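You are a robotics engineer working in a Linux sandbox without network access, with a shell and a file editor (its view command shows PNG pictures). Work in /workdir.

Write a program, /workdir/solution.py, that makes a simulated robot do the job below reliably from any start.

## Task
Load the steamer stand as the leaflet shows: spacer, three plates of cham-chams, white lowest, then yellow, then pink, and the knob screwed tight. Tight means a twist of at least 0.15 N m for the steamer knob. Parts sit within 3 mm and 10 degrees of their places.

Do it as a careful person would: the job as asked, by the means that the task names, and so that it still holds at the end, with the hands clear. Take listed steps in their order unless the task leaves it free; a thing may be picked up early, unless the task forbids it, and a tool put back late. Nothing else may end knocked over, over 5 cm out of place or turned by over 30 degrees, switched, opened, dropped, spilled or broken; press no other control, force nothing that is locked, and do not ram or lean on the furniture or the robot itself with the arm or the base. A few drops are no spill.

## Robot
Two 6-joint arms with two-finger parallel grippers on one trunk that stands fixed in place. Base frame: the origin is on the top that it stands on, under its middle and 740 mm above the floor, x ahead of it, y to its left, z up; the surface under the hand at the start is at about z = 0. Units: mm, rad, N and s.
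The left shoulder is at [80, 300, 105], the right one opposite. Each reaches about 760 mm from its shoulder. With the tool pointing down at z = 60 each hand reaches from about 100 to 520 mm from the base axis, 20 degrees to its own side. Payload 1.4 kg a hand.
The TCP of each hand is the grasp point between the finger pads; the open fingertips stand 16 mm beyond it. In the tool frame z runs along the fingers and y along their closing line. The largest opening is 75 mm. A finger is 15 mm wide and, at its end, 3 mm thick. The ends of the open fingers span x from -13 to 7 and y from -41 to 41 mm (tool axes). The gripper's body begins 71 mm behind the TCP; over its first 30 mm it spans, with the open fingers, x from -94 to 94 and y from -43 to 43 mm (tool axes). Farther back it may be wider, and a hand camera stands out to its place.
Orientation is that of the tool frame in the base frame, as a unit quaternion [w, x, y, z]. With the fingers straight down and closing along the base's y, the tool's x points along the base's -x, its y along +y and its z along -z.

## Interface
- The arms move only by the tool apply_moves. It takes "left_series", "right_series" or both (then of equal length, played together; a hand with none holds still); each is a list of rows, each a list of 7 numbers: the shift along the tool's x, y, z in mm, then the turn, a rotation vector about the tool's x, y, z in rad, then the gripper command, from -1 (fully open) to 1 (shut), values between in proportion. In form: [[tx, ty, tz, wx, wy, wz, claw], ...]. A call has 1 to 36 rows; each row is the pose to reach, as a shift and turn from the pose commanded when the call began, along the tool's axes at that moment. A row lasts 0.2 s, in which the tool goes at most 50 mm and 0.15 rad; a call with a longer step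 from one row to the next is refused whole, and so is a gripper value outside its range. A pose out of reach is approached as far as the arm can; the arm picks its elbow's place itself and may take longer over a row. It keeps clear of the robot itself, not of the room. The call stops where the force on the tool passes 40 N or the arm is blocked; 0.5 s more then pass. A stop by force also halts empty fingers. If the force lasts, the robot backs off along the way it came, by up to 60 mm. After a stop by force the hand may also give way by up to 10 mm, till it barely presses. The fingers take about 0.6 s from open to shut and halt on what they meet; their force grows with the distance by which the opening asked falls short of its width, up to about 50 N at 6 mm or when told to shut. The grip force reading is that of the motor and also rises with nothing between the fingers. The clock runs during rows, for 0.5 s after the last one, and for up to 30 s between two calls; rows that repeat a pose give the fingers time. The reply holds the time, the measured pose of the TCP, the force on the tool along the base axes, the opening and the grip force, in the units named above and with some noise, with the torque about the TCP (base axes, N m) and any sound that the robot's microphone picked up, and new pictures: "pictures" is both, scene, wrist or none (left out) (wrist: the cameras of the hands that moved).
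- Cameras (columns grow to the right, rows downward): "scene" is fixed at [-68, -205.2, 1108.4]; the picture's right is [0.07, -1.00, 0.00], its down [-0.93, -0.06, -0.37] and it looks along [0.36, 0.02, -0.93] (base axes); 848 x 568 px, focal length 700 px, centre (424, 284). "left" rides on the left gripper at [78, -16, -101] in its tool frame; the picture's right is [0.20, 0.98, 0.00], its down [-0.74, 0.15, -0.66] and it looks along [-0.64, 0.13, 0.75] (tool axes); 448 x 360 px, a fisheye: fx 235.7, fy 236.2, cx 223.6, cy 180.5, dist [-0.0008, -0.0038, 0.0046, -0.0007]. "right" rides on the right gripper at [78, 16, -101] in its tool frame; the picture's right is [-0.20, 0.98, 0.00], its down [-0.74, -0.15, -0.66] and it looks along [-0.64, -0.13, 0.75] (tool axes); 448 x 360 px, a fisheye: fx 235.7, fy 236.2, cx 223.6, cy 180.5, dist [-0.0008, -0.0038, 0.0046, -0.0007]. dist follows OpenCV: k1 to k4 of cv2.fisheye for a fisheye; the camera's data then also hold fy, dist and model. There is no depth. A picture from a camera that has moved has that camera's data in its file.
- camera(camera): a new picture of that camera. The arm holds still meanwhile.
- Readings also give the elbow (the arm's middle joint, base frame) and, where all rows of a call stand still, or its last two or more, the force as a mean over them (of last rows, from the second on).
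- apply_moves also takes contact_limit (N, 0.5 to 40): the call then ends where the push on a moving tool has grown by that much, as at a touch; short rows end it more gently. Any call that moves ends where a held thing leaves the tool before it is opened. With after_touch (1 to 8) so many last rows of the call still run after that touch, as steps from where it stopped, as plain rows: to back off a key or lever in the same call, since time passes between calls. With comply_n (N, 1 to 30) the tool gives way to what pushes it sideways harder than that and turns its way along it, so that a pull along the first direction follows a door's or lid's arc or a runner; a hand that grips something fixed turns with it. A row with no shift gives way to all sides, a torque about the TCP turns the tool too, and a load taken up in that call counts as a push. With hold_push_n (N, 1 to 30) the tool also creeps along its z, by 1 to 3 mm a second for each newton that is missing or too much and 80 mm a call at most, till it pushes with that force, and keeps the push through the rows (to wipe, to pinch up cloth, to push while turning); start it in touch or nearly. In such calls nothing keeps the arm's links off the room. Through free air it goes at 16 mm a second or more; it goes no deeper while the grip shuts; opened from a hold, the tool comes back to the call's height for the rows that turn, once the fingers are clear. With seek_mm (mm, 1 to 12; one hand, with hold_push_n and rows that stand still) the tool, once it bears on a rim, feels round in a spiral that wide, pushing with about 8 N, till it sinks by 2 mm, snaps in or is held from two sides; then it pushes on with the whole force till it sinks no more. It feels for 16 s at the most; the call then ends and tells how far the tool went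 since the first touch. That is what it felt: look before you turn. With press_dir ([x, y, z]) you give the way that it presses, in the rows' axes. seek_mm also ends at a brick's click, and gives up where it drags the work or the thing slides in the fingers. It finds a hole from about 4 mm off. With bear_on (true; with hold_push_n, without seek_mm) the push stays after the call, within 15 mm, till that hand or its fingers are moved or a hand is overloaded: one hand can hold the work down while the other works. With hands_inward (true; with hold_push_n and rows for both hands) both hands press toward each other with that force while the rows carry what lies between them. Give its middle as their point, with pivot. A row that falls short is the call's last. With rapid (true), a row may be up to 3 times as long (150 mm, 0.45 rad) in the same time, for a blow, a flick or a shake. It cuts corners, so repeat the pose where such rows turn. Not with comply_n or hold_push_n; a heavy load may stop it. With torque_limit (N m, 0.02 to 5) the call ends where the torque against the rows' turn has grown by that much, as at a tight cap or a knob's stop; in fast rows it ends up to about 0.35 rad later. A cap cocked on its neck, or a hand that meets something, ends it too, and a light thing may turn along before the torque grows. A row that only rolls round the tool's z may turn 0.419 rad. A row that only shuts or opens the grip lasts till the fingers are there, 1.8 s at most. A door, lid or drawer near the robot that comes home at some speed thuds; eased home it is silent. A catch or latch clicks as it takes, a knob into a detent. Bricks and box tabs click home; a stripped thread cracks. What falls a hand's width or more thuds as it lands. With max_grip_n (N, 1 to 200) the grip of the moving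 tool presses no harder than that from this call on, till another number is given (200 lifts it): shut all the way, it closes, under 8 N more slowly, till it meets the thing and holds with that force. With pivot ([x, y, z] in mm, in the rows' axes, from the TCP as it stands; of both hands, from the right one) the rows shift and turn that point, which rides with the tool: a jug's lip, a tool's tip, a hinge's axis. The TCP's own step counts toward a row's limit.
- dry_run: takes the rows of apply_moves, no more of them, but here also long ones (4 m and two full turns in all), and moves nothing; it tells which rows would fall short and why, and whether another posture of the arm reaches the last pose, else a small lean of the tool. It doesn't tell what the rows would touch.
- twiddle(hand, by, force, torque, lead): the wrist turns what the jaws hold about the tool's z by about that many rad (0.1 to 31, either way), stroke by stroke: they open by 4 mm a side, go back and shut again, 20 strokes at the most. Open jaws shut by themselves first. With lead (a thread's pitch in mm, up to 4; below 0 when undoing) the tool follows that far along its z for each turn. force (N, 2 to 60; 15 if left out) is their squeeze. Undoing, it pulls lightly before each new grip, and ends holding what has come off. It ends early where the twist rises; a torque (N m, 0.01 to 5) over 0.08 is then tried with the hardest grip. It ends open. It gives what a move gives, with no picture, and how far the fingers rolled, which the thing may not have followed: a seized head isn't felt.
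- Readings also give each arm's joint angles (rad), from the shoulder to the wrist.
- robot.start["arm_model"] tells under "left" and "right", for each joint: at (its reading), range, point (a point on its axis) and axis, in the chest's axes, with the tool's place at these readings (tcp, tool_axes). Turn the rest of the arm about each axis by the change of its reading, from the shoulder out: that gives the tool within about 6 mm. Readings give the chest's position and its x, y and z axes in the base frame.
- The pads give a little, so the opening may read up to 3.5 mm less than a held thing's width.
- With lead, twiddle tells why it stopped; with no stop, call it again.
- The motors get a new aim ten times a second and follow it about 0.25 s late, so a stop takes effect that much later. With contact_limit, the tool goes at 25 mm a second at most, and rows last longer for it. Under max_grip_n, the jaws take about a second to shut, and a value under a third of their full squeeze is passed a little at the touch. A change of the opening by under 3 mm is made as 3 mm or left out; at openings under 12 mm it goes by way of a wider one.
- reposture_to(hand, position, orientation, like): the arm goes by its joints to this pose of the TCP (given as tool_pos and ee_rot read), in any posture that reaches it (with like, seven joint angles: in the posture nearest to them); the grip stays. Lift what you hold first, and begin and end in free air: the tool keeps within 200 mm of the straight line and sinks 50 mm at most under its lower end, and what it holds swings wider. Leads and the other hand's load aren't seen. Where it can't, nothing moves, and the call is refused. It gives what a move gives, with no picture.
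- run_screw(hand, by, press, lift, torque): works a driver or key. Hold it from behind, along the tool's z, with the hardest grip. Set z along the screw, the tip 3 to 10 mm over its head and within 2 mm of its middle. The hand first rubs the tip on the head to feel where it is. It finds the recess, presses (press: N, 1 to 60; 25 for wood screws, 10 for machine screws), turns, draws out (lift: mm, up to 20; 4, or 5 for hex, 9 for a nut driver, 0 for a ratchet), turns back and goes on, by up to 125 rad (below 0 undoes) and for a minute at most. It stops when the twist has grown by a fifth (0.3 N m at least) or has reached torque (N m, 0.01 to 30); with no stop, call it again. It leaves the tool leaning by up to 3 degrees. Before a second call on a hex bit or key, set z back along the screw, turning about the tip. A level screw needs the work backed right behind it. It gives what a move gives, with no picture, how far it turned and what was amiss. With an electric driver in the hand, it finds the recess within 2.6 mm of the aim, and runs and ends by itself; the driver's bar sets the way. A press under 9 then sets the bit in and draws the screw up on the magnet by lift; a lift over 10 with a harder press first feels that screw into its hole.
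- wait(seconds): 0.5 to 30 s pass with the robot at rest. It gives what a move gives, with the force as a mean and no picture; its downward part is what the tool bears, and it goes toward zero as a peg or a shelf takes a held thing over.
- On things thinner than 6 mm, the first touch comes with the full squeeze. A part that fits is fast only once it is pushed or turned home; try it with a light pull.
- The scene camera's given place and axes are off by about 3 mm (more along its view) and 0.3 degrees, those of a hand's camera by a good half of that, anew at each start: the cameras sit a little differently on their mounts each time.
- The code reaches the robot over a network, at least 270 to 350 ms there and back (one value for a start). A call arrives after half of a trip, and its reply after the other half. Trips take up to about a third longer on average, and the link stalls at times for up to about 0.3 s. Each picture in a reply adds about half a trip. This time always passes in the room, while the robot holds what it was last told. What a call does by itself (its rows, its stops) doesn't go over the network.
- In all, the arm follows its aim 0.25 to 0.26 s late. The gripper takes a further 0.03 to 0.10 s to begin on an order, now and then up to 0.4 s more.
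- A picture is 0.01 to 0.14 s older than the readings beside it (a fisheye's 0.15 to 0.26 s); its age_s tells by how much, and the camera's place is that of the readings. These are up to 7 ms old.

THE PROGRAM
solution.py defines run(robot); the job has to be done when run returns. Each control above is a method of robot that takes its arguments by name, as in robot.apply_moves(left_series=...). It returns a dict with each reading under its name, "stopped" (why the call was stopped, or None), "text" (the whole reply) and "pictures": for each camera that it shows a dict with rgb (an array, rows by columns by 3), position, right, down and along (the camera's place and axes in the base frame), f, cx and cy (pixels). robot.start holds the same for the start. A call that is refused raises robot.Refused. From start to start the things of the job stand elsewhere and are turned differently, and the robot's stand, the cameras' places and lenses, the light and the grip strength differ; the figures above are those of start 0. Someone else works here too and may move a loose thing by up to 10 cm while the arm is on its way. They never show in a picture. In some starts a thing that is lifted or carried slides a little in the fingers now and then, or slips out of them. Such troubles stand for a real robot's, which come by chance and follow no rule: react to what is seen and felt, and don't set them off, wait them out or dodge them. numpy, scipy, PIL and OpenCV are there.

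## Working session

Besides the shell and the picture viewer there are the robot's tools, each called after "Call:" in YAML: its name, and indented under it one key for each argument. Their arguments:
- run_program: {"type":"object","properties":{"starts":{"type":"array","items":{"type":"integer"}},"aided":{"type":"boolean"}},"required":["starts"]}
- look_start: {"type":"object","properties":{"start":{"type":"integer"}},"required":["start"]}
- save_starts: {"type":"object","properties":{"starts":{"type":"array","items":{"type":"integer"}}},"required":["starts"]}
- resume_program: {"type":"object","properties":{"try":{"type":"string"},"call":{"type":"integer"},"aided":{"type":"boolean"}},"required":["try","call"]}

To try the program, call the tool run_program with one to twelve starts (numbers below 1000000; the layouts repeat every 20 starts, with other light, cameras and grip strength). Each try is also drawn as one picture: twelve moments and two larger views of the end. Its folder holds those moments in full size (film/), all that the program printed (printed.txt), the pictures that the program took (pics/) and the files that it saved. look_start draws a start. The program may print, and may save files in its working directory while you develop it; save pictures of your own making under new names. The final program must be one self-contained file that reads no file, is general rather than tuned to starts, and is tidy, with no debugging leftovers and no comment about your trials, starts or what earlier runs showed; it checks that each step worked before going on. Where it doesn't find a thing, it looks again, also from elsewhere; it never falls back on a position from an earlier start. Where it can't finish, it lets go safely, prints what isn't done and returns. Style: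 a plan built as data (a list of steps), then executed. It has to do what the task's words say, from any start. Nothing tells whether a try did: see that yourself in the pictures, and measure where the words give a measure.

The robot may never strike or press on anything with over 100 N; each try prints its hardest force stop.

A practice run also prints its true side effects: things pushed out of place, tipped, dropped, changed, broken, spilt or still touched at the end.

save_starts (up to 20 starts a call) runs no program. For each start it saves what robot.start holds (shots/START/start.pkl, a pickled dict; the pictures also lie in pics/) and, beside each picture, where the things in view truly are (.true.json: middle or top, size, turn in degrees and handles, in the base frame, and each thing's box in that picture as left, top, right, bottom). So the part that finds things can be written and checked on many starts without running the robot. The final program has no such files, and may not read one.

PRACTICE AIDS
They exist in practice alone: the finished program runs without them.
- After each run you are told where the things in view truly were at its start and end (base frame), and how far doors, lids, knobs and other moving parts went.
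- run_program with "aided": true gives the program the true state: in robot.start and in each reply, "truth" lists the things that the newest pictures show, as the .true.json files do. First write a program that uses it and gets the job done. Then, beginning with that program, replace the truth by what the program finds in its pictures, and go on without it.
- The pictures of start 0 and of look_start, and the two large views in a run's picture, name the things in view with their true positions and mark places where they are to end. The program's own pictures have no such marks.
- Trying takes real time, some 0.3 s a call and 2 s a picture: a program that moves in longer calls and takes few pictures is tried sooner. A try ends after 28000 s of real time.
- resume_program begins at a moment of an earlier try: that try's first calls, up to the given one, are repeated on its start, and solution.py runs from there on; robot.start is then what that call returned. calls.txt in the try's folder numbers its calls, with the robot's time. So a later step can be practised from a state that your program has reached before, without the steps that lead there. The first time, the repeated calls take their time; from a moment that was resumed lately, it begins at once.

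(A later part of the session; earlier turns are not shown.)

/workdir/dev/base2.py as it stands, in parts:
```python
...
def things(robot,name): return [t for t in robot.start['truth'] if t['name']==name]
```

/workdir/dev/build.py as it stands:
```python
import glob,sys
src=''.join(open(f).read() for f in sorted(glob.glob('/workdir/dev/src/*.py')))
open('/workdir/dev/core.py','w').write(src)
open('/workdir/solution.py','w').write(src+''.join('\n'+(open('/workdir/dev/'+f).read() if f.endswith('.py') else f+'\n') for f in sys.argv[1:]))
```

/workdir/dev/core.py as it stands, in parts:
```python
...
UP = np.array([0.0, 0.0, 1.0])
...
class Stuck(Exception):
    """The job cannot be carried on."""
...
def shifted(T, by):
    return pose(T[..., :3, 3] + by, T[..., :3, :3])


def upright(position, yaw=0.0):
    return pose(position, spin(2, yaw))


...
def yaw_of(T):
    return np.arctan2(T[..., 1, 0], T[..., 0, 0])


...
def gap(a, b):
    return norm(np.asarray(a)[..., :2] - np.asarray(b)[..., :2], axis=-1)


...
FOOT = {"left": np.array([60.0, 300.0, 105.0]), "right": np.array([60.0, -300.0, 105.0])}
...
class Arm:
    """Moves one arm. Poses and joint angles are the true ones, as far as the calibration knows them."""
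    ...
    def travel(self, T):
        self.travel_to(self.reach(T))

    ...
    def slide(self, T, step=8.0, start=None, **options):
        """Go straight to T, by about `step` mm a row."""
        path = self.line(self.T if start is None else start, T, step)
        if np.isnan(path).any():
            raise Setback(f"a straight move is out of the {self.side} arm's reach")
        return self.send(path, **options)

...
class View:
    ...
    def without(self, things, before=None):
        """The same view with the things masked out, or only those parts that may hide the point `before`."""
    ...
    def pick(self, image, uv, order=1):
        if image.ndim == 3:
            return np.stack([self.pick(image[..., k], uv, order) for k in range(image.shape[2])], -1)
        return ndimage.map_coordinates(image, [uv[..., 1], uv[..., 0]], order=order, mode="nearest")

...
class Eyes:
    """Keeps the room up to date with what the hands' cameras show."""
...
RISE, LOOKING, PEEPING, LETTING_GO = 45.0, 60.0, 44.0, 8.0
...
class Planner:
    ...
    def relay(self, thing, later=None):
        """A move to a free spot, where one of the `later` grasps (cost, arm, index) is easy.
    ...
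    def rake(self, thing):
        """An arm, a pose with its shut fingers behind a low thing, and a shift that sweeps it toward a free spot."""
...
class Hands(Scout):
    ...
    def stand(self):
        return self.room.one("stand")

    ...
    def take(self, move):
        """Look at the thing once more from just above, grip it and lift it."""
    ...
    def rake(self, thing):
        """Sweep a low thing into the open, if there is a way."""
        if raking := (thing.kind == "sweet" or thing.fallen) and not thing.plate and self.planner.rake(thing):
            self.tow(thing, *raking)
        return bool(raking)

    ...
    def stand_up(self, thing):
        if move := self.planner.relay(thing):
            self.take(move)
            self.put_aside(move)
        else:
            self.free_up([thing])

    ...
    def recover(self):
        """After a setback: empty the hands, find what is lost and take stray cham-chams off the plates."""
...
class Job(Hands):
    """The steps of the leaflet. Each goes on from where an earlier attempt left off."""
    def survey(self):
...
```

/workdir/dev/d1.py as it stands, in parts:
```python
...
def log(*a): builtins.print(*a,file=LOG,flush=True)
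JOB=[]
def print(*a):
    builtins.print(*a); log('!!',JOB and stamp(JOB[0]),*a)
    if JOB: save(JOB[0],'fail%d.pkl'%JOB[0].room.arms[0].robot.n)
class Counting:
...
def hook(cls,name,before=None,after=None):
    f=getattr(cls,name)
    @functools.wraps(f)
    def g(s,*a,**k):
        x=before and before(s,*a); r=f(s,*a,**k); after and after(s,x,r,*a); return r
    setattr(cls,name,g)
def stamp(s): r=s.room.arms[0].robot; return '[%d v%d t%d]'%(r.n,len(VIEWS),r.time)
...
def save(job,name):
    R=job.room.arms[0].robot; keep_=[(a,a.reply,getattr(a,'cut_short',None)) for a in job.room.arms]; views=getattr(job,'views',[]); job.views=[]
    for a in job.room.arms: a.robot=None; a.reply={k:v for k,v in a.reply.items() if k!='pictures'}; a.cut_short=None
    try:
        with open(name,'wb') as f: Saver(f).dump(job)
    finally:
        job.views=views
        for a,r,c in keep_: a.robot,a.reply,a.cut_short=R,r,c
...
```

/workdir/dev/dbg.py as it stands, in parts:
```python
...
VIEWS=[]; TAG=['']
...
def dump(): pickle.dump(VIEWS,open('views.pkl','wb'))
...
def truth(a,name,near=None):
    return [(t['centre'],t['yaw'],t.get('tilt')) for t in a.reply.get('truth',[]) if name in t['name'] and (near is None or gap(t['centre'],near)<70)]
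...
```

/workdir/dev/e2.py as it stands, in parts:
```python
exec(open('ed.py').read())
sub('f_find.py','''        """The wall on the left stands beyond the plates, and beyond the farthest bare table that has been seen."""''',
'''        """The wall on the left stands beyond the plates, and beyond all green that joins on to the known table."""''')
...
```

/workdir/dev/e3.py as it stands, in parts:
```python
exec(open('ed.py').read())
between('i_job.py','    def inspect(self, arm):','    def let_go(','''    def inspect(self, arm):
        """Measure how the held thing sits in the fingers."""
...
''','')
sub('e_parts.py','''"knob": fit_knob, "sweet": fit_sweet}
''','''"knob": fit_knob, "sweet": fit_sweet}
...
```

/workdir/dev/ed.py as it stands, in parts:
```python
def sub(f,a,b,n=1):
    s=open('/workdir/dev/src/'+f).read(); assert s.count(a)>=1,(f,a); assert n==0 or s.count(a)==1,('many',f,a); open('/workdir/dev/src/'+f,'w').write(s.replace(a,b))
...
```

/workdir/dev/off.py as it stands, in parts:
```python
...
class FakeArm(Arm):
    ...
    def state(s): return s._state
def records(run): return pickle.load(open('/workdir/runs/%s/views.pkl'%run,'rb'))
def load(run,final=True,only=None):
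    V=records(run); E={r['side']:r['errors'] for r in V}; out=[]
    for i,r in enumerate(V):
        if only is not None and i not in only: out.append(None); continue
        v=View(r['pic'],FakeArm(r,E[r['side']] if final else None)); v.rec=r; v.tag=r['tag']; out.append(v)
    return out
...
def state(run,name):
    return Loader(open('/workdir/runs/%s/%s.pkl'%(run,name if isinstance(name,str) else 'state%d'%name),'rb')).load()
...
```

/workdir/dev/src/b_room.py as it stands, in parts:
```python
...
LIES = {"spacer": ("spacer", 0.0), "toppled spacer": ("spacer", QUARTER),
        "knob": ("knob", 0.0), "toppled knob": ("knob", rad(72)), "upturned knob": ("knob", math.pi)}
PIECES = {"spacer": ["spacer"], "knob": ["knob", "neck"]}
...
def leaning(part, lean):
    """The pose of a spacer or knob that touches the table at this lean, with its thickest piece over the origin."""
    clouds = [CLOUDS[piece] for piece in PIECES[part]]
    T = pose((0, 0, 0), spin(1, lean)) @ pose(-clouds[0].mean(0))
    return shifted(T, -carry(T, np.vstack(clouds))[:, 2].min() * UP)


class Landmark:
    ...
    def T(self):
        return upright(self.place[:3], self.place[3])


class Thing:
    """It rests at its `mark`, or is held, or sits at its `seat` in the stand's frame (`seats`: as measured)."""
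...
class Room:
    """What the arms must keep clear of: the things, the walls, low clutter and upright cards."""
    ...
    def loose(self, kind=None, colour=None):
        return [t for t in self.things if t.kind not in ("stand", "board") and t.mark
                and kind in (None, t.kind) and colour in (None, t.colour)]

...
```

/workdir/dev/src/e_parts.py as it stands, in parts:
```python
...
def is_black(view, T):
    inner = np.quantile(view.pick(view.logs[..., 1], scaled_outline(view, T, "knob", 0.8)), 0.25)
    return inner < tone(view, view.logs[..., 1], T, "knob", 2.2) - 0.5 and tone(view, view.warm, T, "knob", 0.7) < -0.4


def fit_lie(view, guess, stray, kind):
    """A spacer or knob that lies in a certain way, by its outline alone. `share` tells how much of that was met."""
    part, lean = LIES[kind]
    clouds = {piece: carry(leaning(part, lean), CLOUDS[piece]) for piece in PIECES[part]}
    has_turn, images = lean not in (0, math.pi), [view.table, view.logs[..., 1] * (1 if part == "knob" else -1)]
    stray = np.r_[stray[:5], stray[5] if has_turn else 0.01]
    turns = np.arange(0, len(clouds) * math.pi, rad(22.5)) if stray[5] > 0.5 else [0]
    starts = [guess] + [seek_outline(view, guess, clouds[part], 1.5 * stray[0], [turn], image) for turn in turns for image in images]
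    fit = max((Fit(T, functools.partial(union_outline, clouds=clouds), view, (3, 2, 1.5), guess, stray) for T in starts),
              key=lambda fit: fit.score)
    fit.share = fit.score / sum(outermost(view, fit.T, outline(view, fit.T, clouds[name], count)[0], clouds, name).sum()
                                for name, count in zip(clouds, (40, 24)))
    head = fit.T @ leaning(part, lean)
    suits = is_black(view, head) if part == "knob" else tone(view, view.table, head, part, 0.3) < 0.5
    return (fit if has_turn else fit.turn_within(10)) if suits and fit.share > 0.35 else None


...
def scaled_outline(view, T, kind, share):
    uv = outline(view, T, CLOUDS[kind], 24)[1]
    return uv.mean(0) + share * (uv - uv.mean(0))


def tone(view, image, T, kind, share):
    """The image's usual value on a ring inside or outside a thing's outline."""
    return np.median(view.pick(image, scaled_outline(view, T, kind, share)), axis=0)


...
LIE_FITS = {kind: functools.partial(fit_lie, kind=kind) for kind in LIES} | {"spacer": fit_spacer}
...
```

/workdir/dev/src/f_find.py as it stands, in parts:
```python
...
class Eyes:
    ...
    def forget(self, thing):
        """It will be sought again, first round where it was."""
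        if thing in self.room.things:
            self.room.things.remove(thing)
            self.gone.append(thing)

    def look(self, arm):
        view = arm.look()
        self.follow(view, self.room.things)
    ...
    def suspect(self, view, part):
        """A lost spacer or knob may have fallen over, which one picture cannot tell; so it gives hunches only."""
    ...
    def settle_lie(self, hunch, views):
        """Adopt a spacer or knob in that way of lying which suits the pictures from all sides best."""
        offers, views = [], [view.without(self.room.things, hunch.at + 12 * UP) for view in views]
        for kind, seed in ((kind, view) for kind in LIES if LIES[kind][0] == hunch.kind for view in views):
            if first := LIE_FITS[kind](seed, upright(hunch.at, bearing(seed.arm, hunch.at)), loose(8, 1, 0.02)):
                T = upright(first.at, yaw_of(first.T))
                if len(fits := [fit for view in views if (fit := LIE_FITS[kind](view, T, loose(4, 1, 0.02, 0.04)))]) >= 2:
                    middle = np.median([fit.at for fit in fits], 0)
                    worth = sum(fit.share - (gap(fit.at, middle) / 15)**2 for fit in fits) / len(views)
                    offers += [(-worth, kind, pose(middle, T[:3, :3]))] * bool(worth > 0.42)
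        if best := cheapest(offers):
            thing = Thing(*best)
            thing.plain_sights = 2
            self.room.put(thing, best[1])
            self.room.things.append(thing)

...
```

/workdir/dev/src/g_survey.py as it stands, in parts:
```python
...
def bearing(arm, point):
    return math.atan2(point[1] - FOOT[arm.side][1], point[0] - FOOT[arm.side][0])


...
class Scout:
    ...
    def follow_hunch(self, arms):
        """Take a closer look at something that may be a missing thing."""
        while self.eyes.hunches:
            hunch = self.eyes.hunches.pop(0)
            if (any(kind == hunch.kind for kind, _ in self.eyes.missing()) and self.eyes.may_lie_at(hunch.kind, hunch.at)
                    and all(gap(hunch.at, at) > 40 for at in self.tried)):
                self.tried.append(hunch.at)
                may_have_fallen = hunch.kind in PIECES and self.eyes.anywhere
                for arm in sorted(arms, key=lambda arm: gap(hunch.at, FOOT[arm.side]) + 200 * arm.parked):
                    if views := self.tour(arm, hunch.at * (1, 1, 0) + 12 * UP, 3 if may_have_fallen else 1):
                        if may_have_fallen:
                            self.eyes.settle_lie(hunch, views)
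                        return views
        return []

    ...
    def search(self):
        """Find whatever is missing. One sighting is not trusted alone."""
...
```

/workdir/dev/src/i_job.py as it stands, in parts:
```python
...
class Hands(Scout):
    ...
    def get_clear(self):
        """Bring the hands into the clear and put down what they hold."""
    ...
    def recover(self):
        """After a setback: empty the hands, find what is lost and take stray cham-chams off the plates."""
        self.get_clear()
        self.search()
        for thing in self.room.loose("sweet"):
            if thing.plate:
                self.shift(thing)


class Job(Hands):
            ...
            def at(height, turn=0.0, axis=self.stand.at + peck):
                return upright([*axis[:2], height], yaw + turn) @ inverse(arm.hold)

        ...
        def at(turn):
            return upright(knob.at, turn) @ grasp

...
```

```bash
cd /workdir/dev; cat > /tmp/e.py <<'E'
exec(open('ed.py').read())
sub('e_parts.py','''    head = fit.T @ leaning(part, lean)
    suits = is_black(view, head) if part == "knob" else tone(view, view.table, head, part, 0.3) < 0.5
''','''    suits = (is_black if part == "knob" else is_steel)(view, fit.T @ leaning(part, lean))
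''')
sub('e_parts.py','''def fit_lie(''','''def is_steel(view, T):
    """Whether a spacer there has a cold hue and highlights."""
    inner = view.pick(view.logs[..., 1], np.vstack([scaled_outline(view, T, "spacer", share) for share in (0.3, 0.6)]))
    return tone(view, view.warm, T, "spacer", 0.5) < -0.95 and np.ptp(np.quantile(inner, (0.1, 0.9))) > 0.3


def fit_lie(''')
sub('f_find.py','''            self.gone.append(thing)
''','''            self.gone.append(thing)
            if self.anywhere and thing.part in PIECES:
                self.hunches = [Thing(thing.part, thing.T)]
''')
sub('f_find.py','''        offers, views = [], [view.without(self.room.things, hunch.at + 12 * UP) for view in views]
        for kind, seed in ((kind, view) for kind in LIES if LIES[kind][0] == hunch.kind for view in views):
            if first := LIE_FITS[kind](seed, upright(hunch.at, bearing(seed.arm, hunch.at)), loose(8, 1, 0.02)):
''','''        near = [other.at for other in self.hunches if other.kind == hunch.kind and gap(other.at, hunch.at) < 45]
        if not near:
            return
        spot = np.median(near, 0)
        offers, views = [], [view.without(self.room.things, spot + 12 * UP) for view in views]
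        for kind, seed in ((kind, view) for kind in LIES if LIES[kind][0] == hunch.kind for view in views):
            if first := LIE_FITS[kind](seed, upright(spot), loose(8, 1, 0.02)):
''')
sub('g_survey.py','''            hunch = self.eyes.hunches.pop(0)
''','''            hunch = min(self.eyes.hunches, key=lambda hunch: min(
                (gap(hunch.at, thing.at) for thing in self.eyes.gone[-2:] if thing.part == hunch.kind), default=0))
            self.eyes.hunches.remove(hunch)
''')
sub('i_job.py','''        self.get_clear()
        self.search()
        for thing in self.room.loose("sweet"):''','''        self.get_clear()
        for thing in self.room.loose():
            if thing.fallen:
                self.eyes.forget(thing)
        self.search()
        for thing in self.room.loose("sweet"):''')
E
python3 /tmp/e.py; python3 build.py; cat > t130.py <<'E'
exec(open('off.py').read())
for run,c,K,kind in (('055_start3',(279,143,0),[36,37,38],'knob'),('055_start3',(280,142,0),[43,44,45],'knob'),('055_start9',(150,115,0),[67,68,69],'knob'),('055_start9',(129,156,0),[57,58,59],'knob'),('055_start9',(279,-30,0),[76,77,78],'knob'),('055_start4',(222,-86,0),[49,50,51],'spacer'),('055_start5',(431,-72,0),[61,62,63],'spacer')):
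    R=records(run); V=load(run,only=K); job=state(run,1); room=job.room; eyes=job.eyes; eyes.hunches=[]
    room.things=[t for t in room.things if t.kind!=kind]
    for i in K: eyes.suspect(V[i].without(room.things),kind)
    n=len(room.things); eyes.settle_lie(Thing(kind,upright(c)),[V[i] for i in K]); t=room.things[-1]
    print(run,[h.at.round() for h in eyes.hunches],'->',len(room.things)>n and (t.kind,t.at.round(1),round(np.degrees(yaw_of(t.T)))),[(x['centre'],x['yaw'],x.get('tilt')) for i in K for x in R[i]['truth'] if 'steamer knob' in x['name']][:1])
E
time python3 t130.py; cat src/h_choose.py
```

```text
055_start3 [array([280., 141.,  -0.]), array([278., 140.,  -1.]), array([279., 142.,  -0.]), array([279., 144.,  -1.])] -> ('toppled knob', array([278.6, 141.4,  -1.1]), -40) []
055_start3 [array([259., 157.,   0.]), array([258., 155.,  -1.]), array([260., 156.,  -0.])] -> ('toppled knob', array([258.7, 155.7,  -0.3]), 75) [([257.0, 150.0, 15.0], 52.0, 72)]
055_start9 [array([140., 119.,  -0.]), array([141., 120.,   0.]), array([142., 120.,  -0.]), array([141., 120.,   0.])] -> ('toppled knob', array([140.6, 119.8,   0. ]), 156) []
055_start9 [array([129., 156.,  -0.]), array([127., 155.,  -0.]), array([129., 155.,  -0.]), array([129., 156.,  -0.])] -> ('upturned knob', array([128.7, 155.5,  -0.2]), 0) []
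055_start9 [array([286., -23.,  12.]), array([278., -30.,  12.])] -> ('knob', array([278.6, -29.9,  12.1]), 0) []
055_start4 [array([221., -85.,  -0.]), array([223., -89.,   1.]), array([224., -91.,  -0.]), array([222., -89.,   0.])] -> ('toppled spacer', array([222.4, -88.6,   0.8]), 103) []
055_start5 [] -> False []


# ---------------------------------------------------------------- choosing what to move, and how

Grasps = namedtuple("Grasps", "poses costs width opening")
Move = namedtuple("Move", "cost arm thing grasp width opening goal relay")

RISE, LOOKING, PEEPING, LETTING_GO = 45.0, 60.0, 44.0, 8.0
ON_THE_ROD, OVER_THE_ROD = 150.0, 188.0
KNOB_GRIP, KNOB_OPENING = 27.0, 46.0
FINGERTIPS = grid((-7.5, 7.5), (-1, 1), [16])


def round_grasps(height, width):
    """Tool poses in the frame of an upright round part."""
    heading, tilt = grid(rad(np.arange(0, 360, 7.5)), rad([-45, -35, -30, -25, -18, -12, 0, 12, 22, 30, 35, 40, 45, 50])).T
    return Grasps(pose(height * UP, hand_axes(heading, tilt)), 3 * np.abs(tilt - rad(33)), width, width + 16)


def tip_grasps(skews, width, opening, depth, cost, height=0.0):
    """Tool poses in the frame of a low thing, with the closing line `skews` degrees off square to its length.
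    The fingertips reach `depth` past its middle, which is at `height`."""
    tilts = np.arange(-32, 49 if height else 41, 8)
    half, skew, tilt, bank = rad(grid((0, 180), skews, tilts, [0] if any(skews) or height else [-16, -8, 0, 8, 16])).T
    on_pad = np.c_[np.clip(2 * tilt, -1, 1) * (7 - depth), 0 * tilt, 16 - depth * (1 - np.abs(bank))]
    axes = hand_axes(half + skew, tilt, bank)
    return Grasps(pose(height * UP - (axes @ on_pad[..., None])[..., 0], axes), cost + 2.5 * tilt**2 + 20 * bank**2, width, opening)


GRASPS = {"spacer": round_grasps(21, 18), "plate": round_grasps(33, 18), "knob": round_grasps(29, 32),
          "sweet": tip_grasps([0], 24, 34, 4.5, 0), "toppled spacer": tip_grasps([0], 18, 30, 4.5, 0, 9.5),
          "toppled knob": tip_grasps([0], 32, 46, 7, 0, 15.5), "upturned knob": tip_grasps([0], 32, 46, 4, 0, 8)}
SPACER_BY_THE_ENDS = tip_grasps([90], 24, 38, 4.5, 0, 9.5)
BY_THE_ENDS = tip_grasps([90], 46, 56, 4.5, 2)
MAKESHIFTS = [tip_grasps([0], 24, 34, 1.5, 12), tip_grasps([90], 46, 56, 1.5, 14),
              tip_grasps([-20, 20], 28, 40, 4.5, 15), tip_grasps([-35, 35], 33, 44, 4.5, 20),
              tip_grasps([-55, -45, 45, 55], 39, 48, 4.5, 24)]
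UNROLLING = [(0.85, 0), (0.66, 2), (0.4, 6)]  # the share of a roll that is undone (the rest goes by itself), and its cost
RIGHTING = {"spacer": [(85, 0), (76, 1), (68, 3)], "knob": [(88, 0), (82, 1), (76, 3)]}  # the same in degrees, for a part


def ways_to_move(thing):
    """Sets of grasps, each with the turn that the thing is given on its way, and a cost. What lies wrong is righted."""
    usual, level = GRASPS[thing.kind], np.eye(4)
    if thing.kind == "sweet":
        rolls = (QUARTER, -QUARTER) if thing.roll == QUARTER else (thing.roll,) * bool(thing.roll)
        return ([(BY_THE_ENDS, pose((0, 0, 0), spin(0, -share * roll)), cost) for share, cost in UNROLLING for roll in rolls]
                + [(grasps, level, 12 * bool(rolls)) for grasps in (usual, BY_THE_ENDS, *MAKESHIFTS)])
    if not thing.fallen:
        return [(usual, level, 0)]
    (part, lean), signs = LIES[thing.kind], [-1] if thing.kind == "toppled knob" else [-1, 1]
    return ([(usual, leaning(part, lean + sign * rad(angle)) @ inverse(leaning(part, lean)), cost)
             for angle, cost in RIGHTING[part] for sign in signs]
            + [(usual, level, 20)] + [(SPACER_BY_THE_ENDS, level, 20)] * (part == "spacer"))


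def backed_off(T, by):
    """T lifted by so much, along the flats of the fingers."""
    closing = T[..., :3, 1]
    return shifted(T, by * unit(UP - closing * closing[..., 2:]))


def landing(T, width, level):
    """T lifted a little, and so far that the fingertips stay above the level as they let go."""
    lowest = carry(T, FINGERTIPS * (1, (width + LETTING_GO) / 2 + 3, 1))[..., 2].min(-1)
    return shifted(T, np.multiply.outer(np.maximum(level + 0.8 - lowest, 1.0), UP))


def strain(arm, T):
    """What it costs that the joints come near their limits, at each pose and above it."""
    leeway = np.minimum(arm.leeway(arm.reach(T)), arm.leeway(arm.reach(shifted(T, RISE * UP))))
    return np.where(leeway > 0.015, 8 * np.maximum(0.2 - leeway, 0), np.inf)


def looking_width(arm, T):
    """How far the fingers open so that the camera sees between them."""
    return LOOKING if arm.clearance(arm.reach(T), LOOKING)[0] > 3 else PEEPING


def effort(arm, T, opening, skip=(), rise=RISE, opening_above=PEEPING):
    """What it costs to come down to each pose; infinite where that can't be done."""
    cost = strain(arm, T)
    for lift, width in ((0, opening), (6, opening), (rise / 2, opening), (rise, max(opening, opening_above))):
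        alive = np.flatnonzero(np.isfinite(cost))
        free = arm.clearance(arm.reach(backed_off(T[alive], lift)), width, skip)
        cost[alive] += np.where(free > (2 if lift else 0.2), (lift > 0) * np.maximum(7 - free, 0)**2 / 14, np.inf)
    return cost


def swing(arm, T, most, opening, skip):
    """How far the hand can turn either way from T, about the upright through its middle."""
    turns = np.linspace(-most, most, 41)
    q = arm.reach(pose(T[:3, 3], spin(2, turns) @ T[:3, :3]))
    free = (arm.leeway(q) > 0.03) & (arm.clearance(q, opening, skip) > 1)
    runs = ndimage.label(free)[0]
    return turns[runs == runs[20]][[0, -1]] if free[20] else np.zeros(2)


class Planner:
    """Weighs the ways to get one of some things to one of some goals, directly or by a stop on the table."""

    SPOTS = grid(np.arange(130, 521, 26), np.arange(-520, 700, 26), [0])
    SAMPLE = np.unique(np.geomspace(1, 600, 48).astype(int)) - 1

    def __init__(self, room, scout):
        self.room, self.scout = room, scout

    def into_pockets(self, arm, goals):
        """For each goal and grasp of a cham-cham, the cost of setting it down there."""
        grasps, level = GRASPS["sweet"], self.room.top.at[2] + PLATE_TOP
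        T = landing(goals[:, None] @ grasps.poses, grasps.width, level).reshape(-1, 4, 4)
        return effort(arm, T, grasps.width + LETTING_GO).reshape(len(goals), -1)

    def onto_rod(self, arm, goals, kind):
        """The same for a part that goes on the rod. It should go far down, and be free to turn."""
        grasps = GRASPS[kind]
        T = (goals[:, None] @ grasps.poses).reshape(-1, 4, 4)
        cost = effort(arm, T, grasps.width + LETTING_GO, (), OVER_THE_ROD - ON_THE_ROD, grasps.width + LETTING_GO)
        for turn in rad([-45, -30, 30, 45]) * (0.3 if kind == "plate" else 1):
            cost += np.minimum(strain(arm, pose(T[:, :3, 3], spin(2, turn) @ T[:, :3, :3]) - pose(20 * UP) + pose()), 4) / 2
        for depth in np.arange(20, ON_THE_ROD - self.room.next_seat, 20):
            alive = np.flatnonzero(np.isfinite(cost))
            q = arm.reach(shifted(T[alive], -depth * UP))
            cost[alive] += 0.8 * (arm.clearance(q, grasps.width + LETTING_GO, self.room.stacked("plate")) < 2)
        return cost.reshape(len(goals), -1)

    def strokes(self, knob):
        """The arm and grasp that turn the knob best, and how far they can turn either way."""
        offers = []
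        for arm in self.scout.arms:
            for heading, tilt in grid(rad(np.arange(-60, 61, 30)), rad([22, 30, 38, 46])):
                grasp = pose(KNOB_GRIP * UP, hand_axes(bearing(arm, knob.at) + heading, tilt))
                low, high = swing(arm, shifted(grasp, knob.at), rad(55), KNOB_OPENING, [knob])
                ends = upright(knob.at, np.array([low, 0, high])) @ grasp
                cost = np.minimum(strain(arm, ends), (9, 9, np.inf)).sum() + 2 * (tilt + low - high) + abs(heading) + 0.3 * arm.parked
                offers += [(cost, arm, grasp, low, high)] * bool(high - low > 0.7)
        if not (best := cheapest(offers)):
            raise Stuck("neither hand can turn the knob")
        return best

    def picks(self, arm, thing, grasps):
        if thing.mark and self.room.top and self.shaded(thing):
            return np.full(len(grasps.poses), np.inf)
        return grasps.costs + effort(arm, thing.T @ grasps.poses, grasps.opening, [thing]) + 0.5 * arm.parked

    def shaded(self, thing):
        """Whether the thing lies where a plate on the stand overhangs it."""
        return not thing.plate and gap(thing.parts()[0], self.room.one("stand").at).min() < PLATE_RIM + 3

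    def cut_off(self, thing):
        """Whether the thing would be hard to take once the plates are on the stand."""
        self.room.things.append(Thing("stack", self.room.one("stand").T))
        least = min(self.picks(arm, thing, GRASPS[thing.kind]).min() for arm in self.scout.arms)
        self.room.things.pop()
        return self.shaded(thing) or least > 3 + min(self.picks(arm, thing, GRASPS[thing.kind]).min() for arm in self.scout.arms)

    def best(self, things, goals, onward):
        """The next move. `onward` gives, for each arm, the cost of each goal and grasp."""
        grasps, moves = GRASPS[things[0].kind], []
        for thing in things:
            for arm, costs in onward.items():
                if not (thing.askew or thing.roll) and np.isfinite(costs).any():
                    total = costs + self.picks(arm, thing, grasps)
                    goal, k = np.unravel_index(total.argmin(), total.shape)
                    moves.append(Move(total.min(), arm, thing, grasps.poses[k], *grasps[2:], goals[goal], False))
        least = min(costs.min() for costs in onward.values())
        if min((move.cost for move in moves), default=np.inf) > least + 5:
            later = [(costs.min(0)[k] + grasps.costs[k], arm, k) for arm, costs in onward.items()
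                     for k in np.argsort(costs.min(0) + grasps.costs)[:5]]
            moves += [move._replace(cost=move.cost + 3) for thing in things if (move := self.relay(thing, later))]
        return min((move for move in moves if np.isfinite(move.cost)), key=lambda move: move.cost, default=None)

    def elbow_room(self, thing, spots):
        """How far the thing would lie from its nearest neighbour on each spot."""
        return np.min([other.distance(spots * (1, 1, 0) + (other.at[2] + 4) * UP) for other in self.room.things
                       if other is not thing and other.kind != "board"], 0) - thing.size

    def free_spots(self, thing):
        """Poses in which the thing could lie in the open, on the board or among the parts. None is used twice."""
        room, size = self.room, thing.size
        spots, off = self.SPOTS.copy(), room.off_board(self.SPOTS)
        free = (np.abs(off) > size + 12) & (gap(spots, room.one("stand").at) > size + 125)
        free &= np.min([gap(spots, foot) for foot in FOOT.values()], 0) > size + 120
        free &= ((off < 0) | (gap(spots[:, None], room.found_at).min(1) < 110)) & (self.elbow_room(thing, spots) > 22)
        ring = spots[:, None] + np.vstack([np.zeros(3), circle(size + 25, 0, 12)[0]])
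        free &= ((room.heights[room.cells(ring)] == 0) & (room.to_cards[room.cells(ring)] > 30)
                 & (ring[..., 1] < room.left_wall - 30)).all(1)
        spots[:, 2] = BOARD_TOP * (off < 0) + SWEET_HALVES[2] * (thing.kind == "sweet")
        poses = upright(spots[free, None], rad(np.arange(0, 360, 15))).reshape(-1, 4, 4)
        for stop in thing.stops[-4:]:
            poses = poses[(gap(poses[:, :3, 3], stop[:3, 3]) > 40) | (np.abs(wrap(yaw_of(poses) - yaw_of(stop), math.pi)) > rad(35))]
        return poses

    def relay(self, thing, later=None):
        """A move to a free spot, where one of the `later` grasps (cost, arm, index) is easy.
        For a fallen part that is its last and most slanted one, from which it can be righted."""
        spots, usual = self.free_spots(thing), GRASPS[thing.kind]
        if later is None:
            later = [(0, arm, k) for arm in self.scout.arms for k in ([-1] if thing.fallen else np.argsort(usual.costs)[:2])]
        later = [entry for entry in later if np.isfinite(entry[0])]
        if not later or not len(spots):
            return None
        second, moves = np.array([cost + strain(arm, spots @ usual.poses[k]) for cost, arm, k in later]), []
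        for grasps, turn, penalty in ways_to_move(thing):
            for arm in self.scout.arms:
                if any(move.cost < grasps.costs.min() + penalty for move in moves):
                    continue
                after = turn @ grasps.poses
                lean = np.arccos(-after[:, 2, 2])
                picks = self.picks(arm, thing, grasps) + penalty + np.where(lean < rad(52), 2.5 * lean**2 * (turn[2, 2] < 1), np.inf)
                for k in [k for k in np.argsort(picks)[:5] if np.isfinite(picks[k])]:
                    order = np.argsort(second.min(0) + strain(arm, spots @ after[k]) + gap(spots[:, :3, 3], thing.at) / 300)
                    near = order[self.SAMPLE[self.SAMPLE < len(order)]]
                    T = landing(spots[near] @ after[k], grasps.width, spots[near, 2, 3] // BOARD_TOP * BOARD_TOP)
                    cost = picks[k] + effort(arm, T, grasps.width + LETTING_GO, [thing]) + gap(T[:, :3, 3], thing.at) / 300
                    for way, (onward, taker, g) in enumerate(later):
                        if (served := (second[:, near].argmin(0) == way) & np.isfinite(cost)).any():
                            cost[served] += onward + effort(taker, spots[near[served]] @ usual.poses[g], usual.opening, [thing])
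                    moves.append(Move(cost.min(), arm, thing, grasps.poses[k], *grasps[2:], spots[near[cost.argmin()]] @ turn, True))
        return min((move for move in moves if np.isfinite(move.cost)), key=lambda move: move.cost, default=None)

    def rake(self, thing):
        """An arm, a pose with its shut fingers behind a low thing, and a shift that sweeps it toward a free spot."""
        room, ways, offers = self.room, [], []
        axes = hand_axes(*rad(grid(np.arange(0, 360, 15), (-30, -15, 0, 15, 30, 45), np.arange(-36, 37, 12))).T)
        for to_spot in sorted((np.unique(self.free_spots(thing)[:, :3, 3], axis=0) - thing.at) * (1, 1, 0), key=norm):
            way, length = unit(to_spot), min(norm(to_spot), 60)
            path = thing.at + np.linspace(0.3, 1, 6)[:, None] * length * way
            if (norm(to_spot) > 220 or any(way @ other > 0.985 for other in ways) or self.elbow_room(thing, path).min() < 12 - thing.size
                    or (room.off_board(path).min() < 14 and not thing.bed)):
                continue
            ways.append(way)
            reach, shift = 13 - ((thing.parts()[0] - thing.at) @ way).min(), (length + 10) * way
            T = pose((thing.at - reach * way) * (1, 1, 0) + (thing.bed + 5) * UP - 16 * axes[:, :, 2], axes)
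            for arm in self.scout.arms:
                cost = 4 * (1 - np.abs(unit(axes[:, :, 1] * (1, 1, 0)) @ way)) + 3 * abs(thing.T[:3, 0] @ way) + norm(to_spot) / 40
                cost += effort(arm, T, 1, opening_above=1) + 0.5 * arm.parked
                for share in (0.5, 1):
                    alive = np.isfinite(cost)
                    cost[alive] += effort(arm, shifted(T[alive], share * shift), 1, [thing], opening_above=1) / 2
                offers.append((cost.min(), arm, T[cost.argmin()], shift))
        return cheapest(offers)

    def tow(self, plate):
        """An arm, a pose with its shut fingers in a pocket, and a shift that brings the plate nearer to it."""
        offers, others = [], [thing for thing in self.room.things if thing is not plate]
        for arm in self.scout.arms:
            toward = bearing(arm, plate.at)
            pocket, heading, tilt = grid(yaw_of(plate.T) + QUARTER * np.arange(4), rad([-15, 0, 15]), rad([30, 36, 42, 48])).T
            axes = hand_axes(toward + heading, tilt)
            T = pose(plate.at + 56 * flat(pocket) + POCKET_FLOOR * UP - axes @ (FINGERTIPS[-1] * (1, 0, 1)), axes)
            cost = effort(arm, T, 1, [plate]) + 9 * np.abs(wrap(pocket - toward + math.pi))
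            for turn, length in grid(rad(np.arange(-45, 46, 15)), (70, 100, 130)):
                shift = -length * flat(toward + turn)
                way = plate.at + np.linspace(0.2, 1, 5)[:, None] * shift + 5 * UP
                if min(thing.distance(way).min() for thing in others) > PLATE_RIM + 3:
                    total = cost + effort(arm, shifted(T, shift), 1, [plate]) + gap(way[-1], FOOT[arm.side]) / 20
                    offers.append((total.min(), arm, T[total.argmin()], shift))
        return cheapest(offers)

    def stand_aside(self, way, thing=None):
        """An arm, a pose with its fingertips at the stud, and a shift of the stand about that way, away from the thing."""
        room, stand, offers = self.room, self.room.one("stand"), []
        for turn, length in grid(rad(np.arange(-75, 76, 15)), (25, 45)):
            shift = length * flat(math.atan2(way[1], way[0]) + turn)
            rim = stand.at + shift + circle(BASE_RIM + 4, 0, 24)[0]
            near = [other.distance(stand.at + shift + 8 * UP) for other in room.loose() if other is not thing]
            if min(near + [room.off_board(rim).min() + BASE_RIM]) < BASE_RIM + 4 or room.heights[room.cells(rim)].any():
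                continue
            crowding = sum(np.maximum(PLATE_RIM + 35 - np.array(near), 0)) / 8 - length * math.cos(turn) / 4
            for arm in self.scout.arms:
                heading, tilt = grid(rad(np.arange(-60, 61, 30)), rad([15, 25, 35])).T
                axes = hand_axes(bearing(arm, stand.at) + heading, tilt)
                T = pose(stand.at + (STUD_TOP - 2) * UP - 11 * axes[:, :, 2], axes)
                cost = crowding + effort(arm, T, PEEPING, [stand]) + strain(arm, shifted(T, shift)) + np.abs(heading)
                offers.append((cost.min(), arm, T[cost.argmin()], shift))
        return cheapest(offers)

    def rid(self, arm):
        """A move that puts down what the arm holds."""
        thing, grasp, spots = arm.held, inverse(arm.hold), self.free_spots(arm.held)
        spots = spots[np.argsort(strain(arm, spots @ grasp) + gap(spots[:, :3, 3], arm.T[:3, 3]) / 300)[:200]]
        T = landing(spots @ grasp, arm.opening, spots[:, 2, 3] // BOARD_TOP * BOARD_TOP)
        cost = effort(arm, T, arm.opening + LETTING_GO) + np.arange(len(T)) / 200
        if not np.isfinite(cost).any():
            raise Stuck(f"there is nowhere to put the {thing} down")
        return Move(cost.min(), arm, thing, grasp, arm.opening, None, spots[cost.argmin()], True)
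real	0m53.161s
user	0m53.017s
sys	0m0.236s
```

```bash
cd /workdir/dev; cat > x11.py <<'E'
hook(Eyes,'settle_lie',lambda s,h,v:len(s.room.things),lambda s,n,r,h,v:log('   lie',h.kind,h.at.round(),'v%d'%len(VIEWS),len(s.room.things)>n and (s.room.things[-1].kind,s.room.things[-1].at.round(),round(np.degrees(yaw_of(s.room.things[-1].T)))),truth(v[0].arm,'sleeve' if h.kind=='spacer' else 'steamer knob')))
def run(robot):
    robot=Counting(robot); room=Room(); room.arms=[Arm(robot,side,room) for side in FOOT]; job=Job(room,Eyes(room)); JOB.append(job)
    def righted():
        for n in range(8):
            try:
                job.recover()
                for _ in range(6):
                    job.search(); F=[t for t in room.loose() if t.fallen]
                    if not F: return
                    job.stand_up(F[0])
            except Setback as e: print('  ',e)
        raise Stuck('not righted')
    try:
        job.survey(); log('== 1',stamp(job)); save(job,'state1.pkl'); rng=np.random.default_rng(int(abs(job.stand.at[0]*100)))
        for t in room.loose('sweet'):
            try:
                if min(gap(t.at,f) for f in FOOT.values())<105: builtins.print('rake',t.at,job.rake(t)); job.search(); builtins.print([u.at.round() for u in room.loose('sweet',t.colour)])
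            except Setback as e: print(e); righted()
        for kind in ORDER:
            try:
                thing=room.loose(kind)[0]; move=job.planner.relay(thing)
                a=move.arm; job.take(move); h=rng.choice([60,100,150] if kind=='spacer' else [120,160,190]); T=shifted(move.goal@move.grasp,h*UP)
                a.travel(shifted(T,max(47-h,0)*UP)); a.slide(T); a.width=a.opening+8; a.held=None; a.slide(shifted(T,[rng.normal()*20,rng.normal()*20,20]),9); thing.T=a.T; job.eyes.forget(thing)
                log('== drop',kind,h,a.T[:3,3].round(),stamp(job)); save(job,'drop%d.pkl'%robot.n); a.width=LOOKING; a.slide(shifted(a.T,30*UP))
            except Setback as e: print(e)
            righted()
        log('== end',stamp(job)); save(job,'state2.pkl')
    except Stuck as e: print('STUCK',e)
    except Exception: builtins.print(traceback.format_exc()[-600:])
    finally: dump()
E
python3 build.py dbg.py d1.py x11.py "ORDER=['spacer','knob']*2"
```

```text
(no output)
```

Call:
run_program:
  starts: [39,59,23,25,28,31]
  aided: true

```text
start 39: the program ran to its end; ended at 456 s after 160 calls; force stops 0; side effects: none; picture: runs/056_start39/film.png
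truly, at the start (base frame, mm): steamer stand middle [390.0, 380.0, 84.0], turned -85.0 degrees; spacer sleeve middle [156.0, 203.0, 12.0], turned 165.0 degrees; steamer plate middle [133.0, 482.0, 20.0], turned -173.0 degrees; white cham-cham middle [496.0, 103.0, 11.0], turned -70.0 degrees; white cham-cham middle [197.0, 84.0, 10.0], turned -179.0 degrees; white cham-cham middle [368.0, -33.0, 10.0], turned -88.0 degrees; white cham-cham middle [199.0, 283.0, 10.0], turned -172.0 degrees; steamer plate middle [524.0, 828.0, 20.0], turned -72.0 degrees; yellow cham-cham middle [325.0, 36.0, 22.0], turned -51.0 degrees; yellow cham-cham middle [287.0, 237.0, 22.0], turned 64.0 degrees; yellow cham-cham middle [142.0, 334.0, 10.0], turned -72.0 degrees; yellow cham-cham middle [500.0, 210.0, 12.0], turned -94.0 degrees; steamer plate middle [591.0, 503.0, 20.0], turned -65.0 degrees; pink cham-cham middle [426.0, 97.0, 22.0], turned 105.0 degrees; pink cham-cham middle [223.0, 181.0, 10.0], turned 75.0 degrees; pink cham-cham middle [264.0, 398.0, 10.0], turned 17.0 degrees
truly, at the end (base frame, mm): steamer stand middle [390.0, 380.0, 84.0], turned -85.0 degrees; spacer sleeve middle [115.0, 200.0, 12.0], turned -20.0 degrees; steamer plate middle [133.0, 482.0, 20.0], turned -173.0 degrees; white cham-cham middle [496.0, 103.0, 11.0], turned -70.0 degrees; white cham-cham middle [197.0, 84.0, 10.0], turned -179.0 degrees; white cham-cham middle [368.0, -33.0, 10.0], turned -88.0 degrees; white cham-cham middle [199.0, 283.0, 10.0], turned -172.0 degrees; steamer plate middle [524.0, 828.0, 20.0], turned -72.0 degrees; yellow cham-cham middle [325.0, 36.0, 22.0], turned -51.0 degrees; yellow cham-cham middle [287.0, 237.0, 22.0], turned 64.0 degrees; yellow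 cham-cham middle [142.0, 334.0, 10.0], turned -72.0 degrees; yellow cham-cham middle [500.0, 210.0, 12.0], turned -94.0 degrees; steamer plate middle [591.0, 503.0, 20.0], turned -65.0 degrees; pink cham-cham middle [426.0, 97.0, 22.0], turned 105.0 degrees; pink cham-cham middle [223.0, 181.0, 10.0], turned 75.0 degrees; pink cham-cham middle [264.0, 398.0, 10.0], turned 17.0 degrees
the left arm did not get through: stopped in row 19 (left hand): the arm was blocked; the commanded pose is now the measured one
the left arm did not get through: the robot would not go there
a pose is out of the left arm's reach

start 59: the program ran to its end; ended at 1010 s after 285 calls; force stops 0; side effects: none; picture: runs/056_start59/film.png
truly, at the start (base frame, mm): steamer stand middle [390.0, 380.0, 84.0], turned -85.0 degrees; spacer sleeve middle [156.0, 203.0, 12.0], turned 165.0 degrees; steamer plate middle [133.0, 482.0, 20.0], turned -173.0 degrees; white cham-cham middle [496.0, 103.0, 11.0], turned -70.0 degrees; white cham-cham middle [197.0, 84.0, 10.0], turned -179.0 degrees; white cham-cham middle [368.0, -33.0, 10.0], turned -88.0 degrees; white cham-cham middle [199.0, 283.0, 10.0], turned -172.0 degrees; steamer plate middle [524.0, 828.0, 20.0], turned -72.0 degrees; yellow cham-cham middle [325.0, 36.0, 22.0], turned -51.0 degrees; yellow cham-cham middle [287.0, 237.0, 22.0], turned 64.0 degrees; yellow cham-cham middle [142.0, 334.0, 10.0], turned -72.0 degrees; yellow cham-cham middle [500.0, 210.0, 12.0], turned -94.0 degrees; steamer plate middle [591.0, 503.0, 20.0], turned -65.0 degrees; pink cham-cham middle [426.0, 97.0, 22.0], turned 105.0 degrees; pink cham-cham middle [223.0, 181.0, 10.0], turned 75.0 degrees; pink cham-cham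 middle [264.0, 398.0, 10.0], turned 17.0 degrees
truly, at the end (base frame, mm): steamer stand middle [390.0, 380.0, 84.0], turned -85.0 degrees; spacer sleeve middle [147.0, 187.0, 10.0], turned -117.0 degrees; steamer plate middle [133.0, 482.0, 20.0], turned -173.0 degrees; white cham-cham middle [496.0, 103.0, 11.0], turned -70.0 degrees; white cham-cham middle [197.0, 84.0, 10.0], turned -179.0 degrees; white cham-cham middle [368.0, -33.0, 10.0], turned -88.0 degrees; white cham-cham middle [199.0, 283.0, 10.0], turned -172.0 degrees; steamer plate middle [524.0, 828.0, 20.0], turned -72.0 degrees; yellow cham-cham middle [325.0, 36.0, 22.0], turned -51.0 degrees; yellow cham-cham middle [287.0, 237.0, 22.0], turned 64.0 degrees; yellow cham-cham middle [138.0, 288.0, 10.0], turned -66.0 degrees; yellow cham-cham middle [500.0, 210.0, 12.0], turned -94.0 degrees; steamer plate middle [591.0, 503.0, 20.0], turned -65.0 degrees; pink cham-cham middle [426.0, 97.0, 22.0], turned 105.0 degrees; pink cham-cham middle [223.0, 181.0, 10.0], turned 75.0 degrees; pink cham-cham middle [264.0, 398.0, 10.0], turned 17.0 degrees
rake [142.22 333.    10.25] True
[array([325.,  35.,  22.]), array([287., 237.,  22.]), array([499., 210.,  15.]), array([138., 287.,  10.])]
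STUCK cannot find the spacer

start 23: the program ran to its end; ended at 1118 s after 395 calls; force stops 0; side effects: none; picture: runs/056_start23/film.png
truly, at the start (base frame, mm): steamer stand middle [406.0, 89.0, 84.0], turned -91.0 degrees; spacer sleeve middle [348.0, -40.0, 12.0], turned 124.0 degrees; steamer plate middle [330.0, 280.0, 20.0], turned -86.0 degrees; white cham-cham middle [269.0, -16.0, 10.0], turned -64.0 degrees; white cham-cham middle [194.0, -185.0, 10.0], turned -60.0 degrees; white cham-cham middle [429.0, -77.0, 22.0], turned 52.0 degrees; white cham-cham middle [407.0, -331.0, 12.0], turned -87.0 degrees; steamer plate middle [356.0, 497.0, 20.0], turned 50.0 degrees; yellow cham-cham middle [503.0, -77.0, 10.0], turned -32.0 degrees; yellow cham-cham middle [283.0, -217.0, 22.0], turned 93.0 degrees; yellow cham-cham middle [193.0, -28.0, 10.0], turned 177.0 degrees; yellow cham-cham middle [151.0, -97.0, 10.0], turned 55.0 degrees; steamer plate middle [613.0, 262.0, 20.0], turned 103.0 degrees; pink cham-cham middle [359.0, -138.0, 22.0], turned 85.0 degrees; pink cham-cham middle [347.0, -200.0, 22.0], turned 153.0 degrees; pink cham-cham middle [497.0, -172.0, 17.0], turned 6.0 degrees
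truly, at the end (base frame, mm): steamer stand middle [406.0, 89.0, 84.0], turned -91.0 degrees; spacer sleeve middle [305.0, -1.0, 12.0], turned -82.0 degrees; steamer plate middle [329.0, 281.0, 20.0], turned -86.0 degrees; white cham-cham middle [269.0, -16.0, 10.0], turned -64.0 degrees; white cham-cham middle [194.0, -185.0, 10.0], turned -60.0 degrees; white cham-cham middle [431.0, -75.0, 22.0], turned 52.0 degrees; white cham-cham middle [407.0, -331.0, 10.0], turned -87.0 degrees; steamer plate middle [356.0, 497.0, 20.0], turned 50.0 degrees; yellow cham-cham middle [504.0, -77.0, 10.0], turned -36.0 degrees; yellow cham-cham middle [287.0, -216.0, 22.0], turned 94.0 degrees; yellow cham-cham middle [193.0, -28.0, 10.0], turned 177.0 degrees; yellow cham-cham middle [151.0, -97.0, 10.0], turned 55.0 degrees; steamer plate middle [613.0, 262.0, 20.0], turned 103.0 degrees; pink cham-cham middle [362.0, -137.0, 22.0], turned 85.0 degrees; pink cham-cham middle [351.0, -198.0, 22.0], turned 153.0 degrees; pink cham-cham middle [501.0, -170.0, 17.0], turned 3.0 degrees
a straight move is out of the right arm's reach
a straight move is out of the right arm's reach

start 25: the program ran to its end; ended at 1139 s after 426 calls; force stops 0; side effects: st knob is still touched; picture: runs/056_start25/film.png
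truly, at the start (base frame, mm): steamer stand middle [359.0, 69.0, 84.0], turned -86.0 degrees; spacer sleeve middle [338.0, 192.0, 12.0], turned -127.0 degrees; steamer plate middle [229.0, 271.0, 20.0], turned -91.0 degrees; white cham-cham middle [406.0, -46.0, 10.0], turned 8.0 degrees; white cham-cham middle [171.0, 13.0, 10.0], turned 32.0 degrees; white cham-cham middle [300.0, -134.0, 22.0], turned -139.0 degrees; white cham-cham middle [510.0, -155.0, 10.0], turned 104.0 degrees; steamer plate middle [471.0, 510.0, 20.0], turned 52.0 degrees; yellow cham-cham middle [406.0, -145.0, 22.0], turned -19.0 degrees; yellow cham-cham middle [495.0, -241.0, 10.0], turned 93.0 degrees; yellow cham-cham middle [496.0, 38.0, 10.0], turned -105.0 degrees; yellow cham-cham middle [502.0, -89.0, 12.0], turned -12.0 degrees; steamer plate middle [453.0, 276.0, 20.0], turned -89.0 degrees; pink cham-cham middle [310.0, -44.0, 10.0], turned 39.0 degrees; pink cham-cham middle [220.0, -236.0, 10.0], turned 62.0 degrees; pink cham-cham middle [195.0, -105.0, 10.0], turned -90.0 degrees
truly, at the end (base frame, mm): steamer stand middle [293.0, 113.0, 84.0], turned -86.0 degrees; spacer sleeve middle [442.0, 80.0, 12.0], turned -92.0 degrees; steamer plate middle [229.0, 271.0, 20.0], turned -91.0 degrees; white cham-cham middle [406.0, -46.0, 10.0], turned 8.0 degrees; white cham-cham middle [171.0, 13.0, 10.0], turned 32.0 degrees; white cham-cham middle [300.0, -134.0, 22.0], turned -139.0 degrees; white cham-cham middle [510.0, -155.0, 10.0], turned 104.0 degrees; steamer plate middle [471.0, 510.0, 20.0], turned 52.0 degrees; yellow cham-cham middle [406.0, -145.0, 22.0], turned -19.0 degrees; yellow cham-cham middle [495.0, -241.0, 10.0], turned 93.0 degrees; yellow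 cham-cham middle [496.0, 38.0, 10.0], turned -105.0 degrees; yellow cham-cham middle [502.0, -89.0, 12.0], turned -12.0 degrees; steamer plate middle [442.0, 313.0, 20.0], turned -30.0 degrees; pink cham-cham middle [310.0, -44.0, 10.0], turned 39.0 degrees; pink cham-cham middle [220.0, -236.0, 10.0], turned 62.0 degrees; pink cham-cham middle [195.0, -105.0, 10.0], turned -90.0 degrees
a pose is out of the right arm's reach
   the spot for the toppled knob has been taken
   the spot for the toppled knob has been taken
   the toppled knob lies otherwise than thought
   the spot for the toppled knob has been taken
   the spot for the toppled knob has been taken
   the spot for the toppled knob has been taken
   the spot for the toppled knob has been taken
   the spot for the toppled knob has been taken
STUCK not righted

start 28: the program ran to its end; ended at 842 s after 239 calls; force stops 0; side effects: none; picture: runs/056_start28/film.png
truly, at the start (base frame, mm): steamer stand middle [359.0, 75.0, 84.0], turned -81.0 degrees; spacer sleeve middle [191.0, 132.0, 12.0], turned -96.0 degrees; steamer plate middle [239.0, 287.0, 20.0], turned 33.0 degrees; white cham-cham middle [482.0, 99.0, 10.0], turned 113.0 degrees; white cham-cham middle [385.0, -119.0, 22.0], turned -66.0 degrees; white cham-cham middle [331.0, -50.0, 12.0], turned -175.0 degrees; steamer plate middle [407.0, 499.0, 20.0], turned 3.0 degrees; yellow cham-cham middle [142.0, 1.0, 10.0], turned -24.0 degrees; yellow cham-cham middle [234.0, -148.0, 22.0], turned -21.0 degrees; yellow cham-cham middle [302.0, -294.0, 22.0], turned 178.0 degrees; yellow cham-cham middle [385.0, -44.0, 10.0], turned 86.0 degrees; steamer plate middle [610.0, 232.0, 20.0], turned -90.0 degrees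; pink cham-cham middle [247.0, -343.0, 10.0], turned 5.0 degrees; pink cham-cham middle [459.0, -319.0, 10.0], turned 54.0 degrees; pink cham-cham middle [423.0, 244.0, 10.0], turned 61.0 degrees; pink cham-cham middle [243.0, 70.0, 10.0], turned 82.0 degrees
truly, at the end (base frame, mm): steamer stand middle [359.0, 75.0, 84.0], turned -81.0 degrees; spacer sleeve middle [137.0, 141.0, 10.0], turned -104.0 degrees; steamer plate middle [239.0, 287.0, 20.0], turned 33.0 degrees; white cham-cham middle [482.0, 99.0, 10.0], turned 113.0 degrees; white cham-cham middle [385.0, -119.0, 22.0], turned -66.0 degrees; white cham-cham middle [331.0, -50.0, 12.0], turned -175.0 degrees; white cham-cham middle [172.0, -246.0, 10.0], turned 157.0 degrees; steamer plate middle [407.0, 499.0, 20.0], turned 3.0 degrees; yellow cham-cham middle [142.0, 1.0, 10.0], turned -24.0 degrees; yellow cham-cham middle [234.0, -148.0, 22.0], turned -21.0 degrees; yellow cham-cham middle [302.0, -294.0, 22.0], turned 178.0 degrees; yellow cham-cham middle [385.0, -44.0, 10.0], turned 86.0 degrees; steamer plate middle [610.0, 232.0, 20.0], turned -90.0 degrees; pink cham-cham middle [247.0, -343.0, 10.0], turned 5.0 degrees; pink cham-cham middle [459.0, -319.0, 10.0], turned 54.0 degrees; pink cham-cham middle [423.0, 244.0, 10.0], turned 61.0 degrees
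STUCK cannot find the spacer

start 31: the program ran to its end; ended at 1346 s after 412 calls; force stops 0; side effects: none; picture: runs/056_start31/film.png
truly, at the start (base frame, mm): steamer stand middle [378.0, 86.0, 84.0], turned -87.0 degrees; spacer sleeve middle [200.0, -17.0, 12.0], turned -117.0 degrees; steamer plate middle [273.0, 293.0, 20.0], turned -87.0 degrees; white cham-cham middle [221.0, -232.0, 10.0], turned 37.0 degrees; white cham-cham middle [267.0, 68.0, 10.0], turned 139.0 degrees; white cham-cham middle [514.0, 123.0, 10.0], turned 98.0 degrees; white cham-cham middle [473.0, -297.0, 22.0], turned -53.0 degrees; steamer plate middle [518.0, 485.0, 20.0], turned 9.0 degrees; yellow cham-cham middle [462.0, -209.0, 22.0], turned -132.0 degrees; yellow cham-cham middle [321.0, -24.0, 10.0], turned -118.0 degrees; yellow cham-cham middle [186.0, 96.0, 10.0], turned 54.0 degrees; yellow cham-cham middle [141.0, -12.0, 10.0], turned 140.0 degrees; steamer plate middle [528.0, 250.0, 20.0], turned -87.0 degrees; pink cham-cham middle [387.0, -328.0, 10.0], turned 168.0 degrees; pink cham-cham middle [502.0, 49.0, 10.0], turned 146.0 degrees; pink cham-cham middle [443.0, -51.0, 16.0], turned -64.0 degrees
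truly, at the end (base frame, mm): steamer stand middle [378.0, 86.0, 84.0], turned -87.0 degrees; spacer sleeve middle [149.0, -85.0, 10.0], turned 139.0 degrees; steamer plate middle [273.0, 293.0, 20.0], turned -87.0 degrees; white cham-cham middle [221.0, -232.0, 10.0], turned 37.0 degrees; white cham-cham middle [267.0, 68.0, 10.0], turned 139.0 degrees; white cham-cham middle [514.0, 123.0, 10.0], turned 98.0 degrees; white cham-cham middle [473.0, -297.0, 22.0], turned -53.0 degrees; steamer plate middle [518.0, 485.0, 20.0], turned 9.0 degrees; yellow cham-cham middle [462.0, -209.0, 22.0], turned -132.0 degrees; yellow cham-cham middle [321.0, -24.0, 10.0], turned -118.0 degrees; yellow cham-cham middle [186.0, 96.0, 10.0], turned 54.0 degrees; yellow cham-cham middle [141.0, -12.0, 10.0], turned 140.0 degrees; steamer plate middle [528.0, 250.0, 20.0], turned -87.0 degrees; pink cham-cham middle [387.0, -328.0, 10.0], turned 168.0 degrees; pink cham-cham middle [502.0, 49.0, 10.0], turned 146.0 degrees; pink cham-cham middle [443.0, -51.0, 16.0], turned -64.0 degrees
the knob is not where it was
   the right arm did not get through: the robot would not go there
STUCK cannot find the spacer
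```

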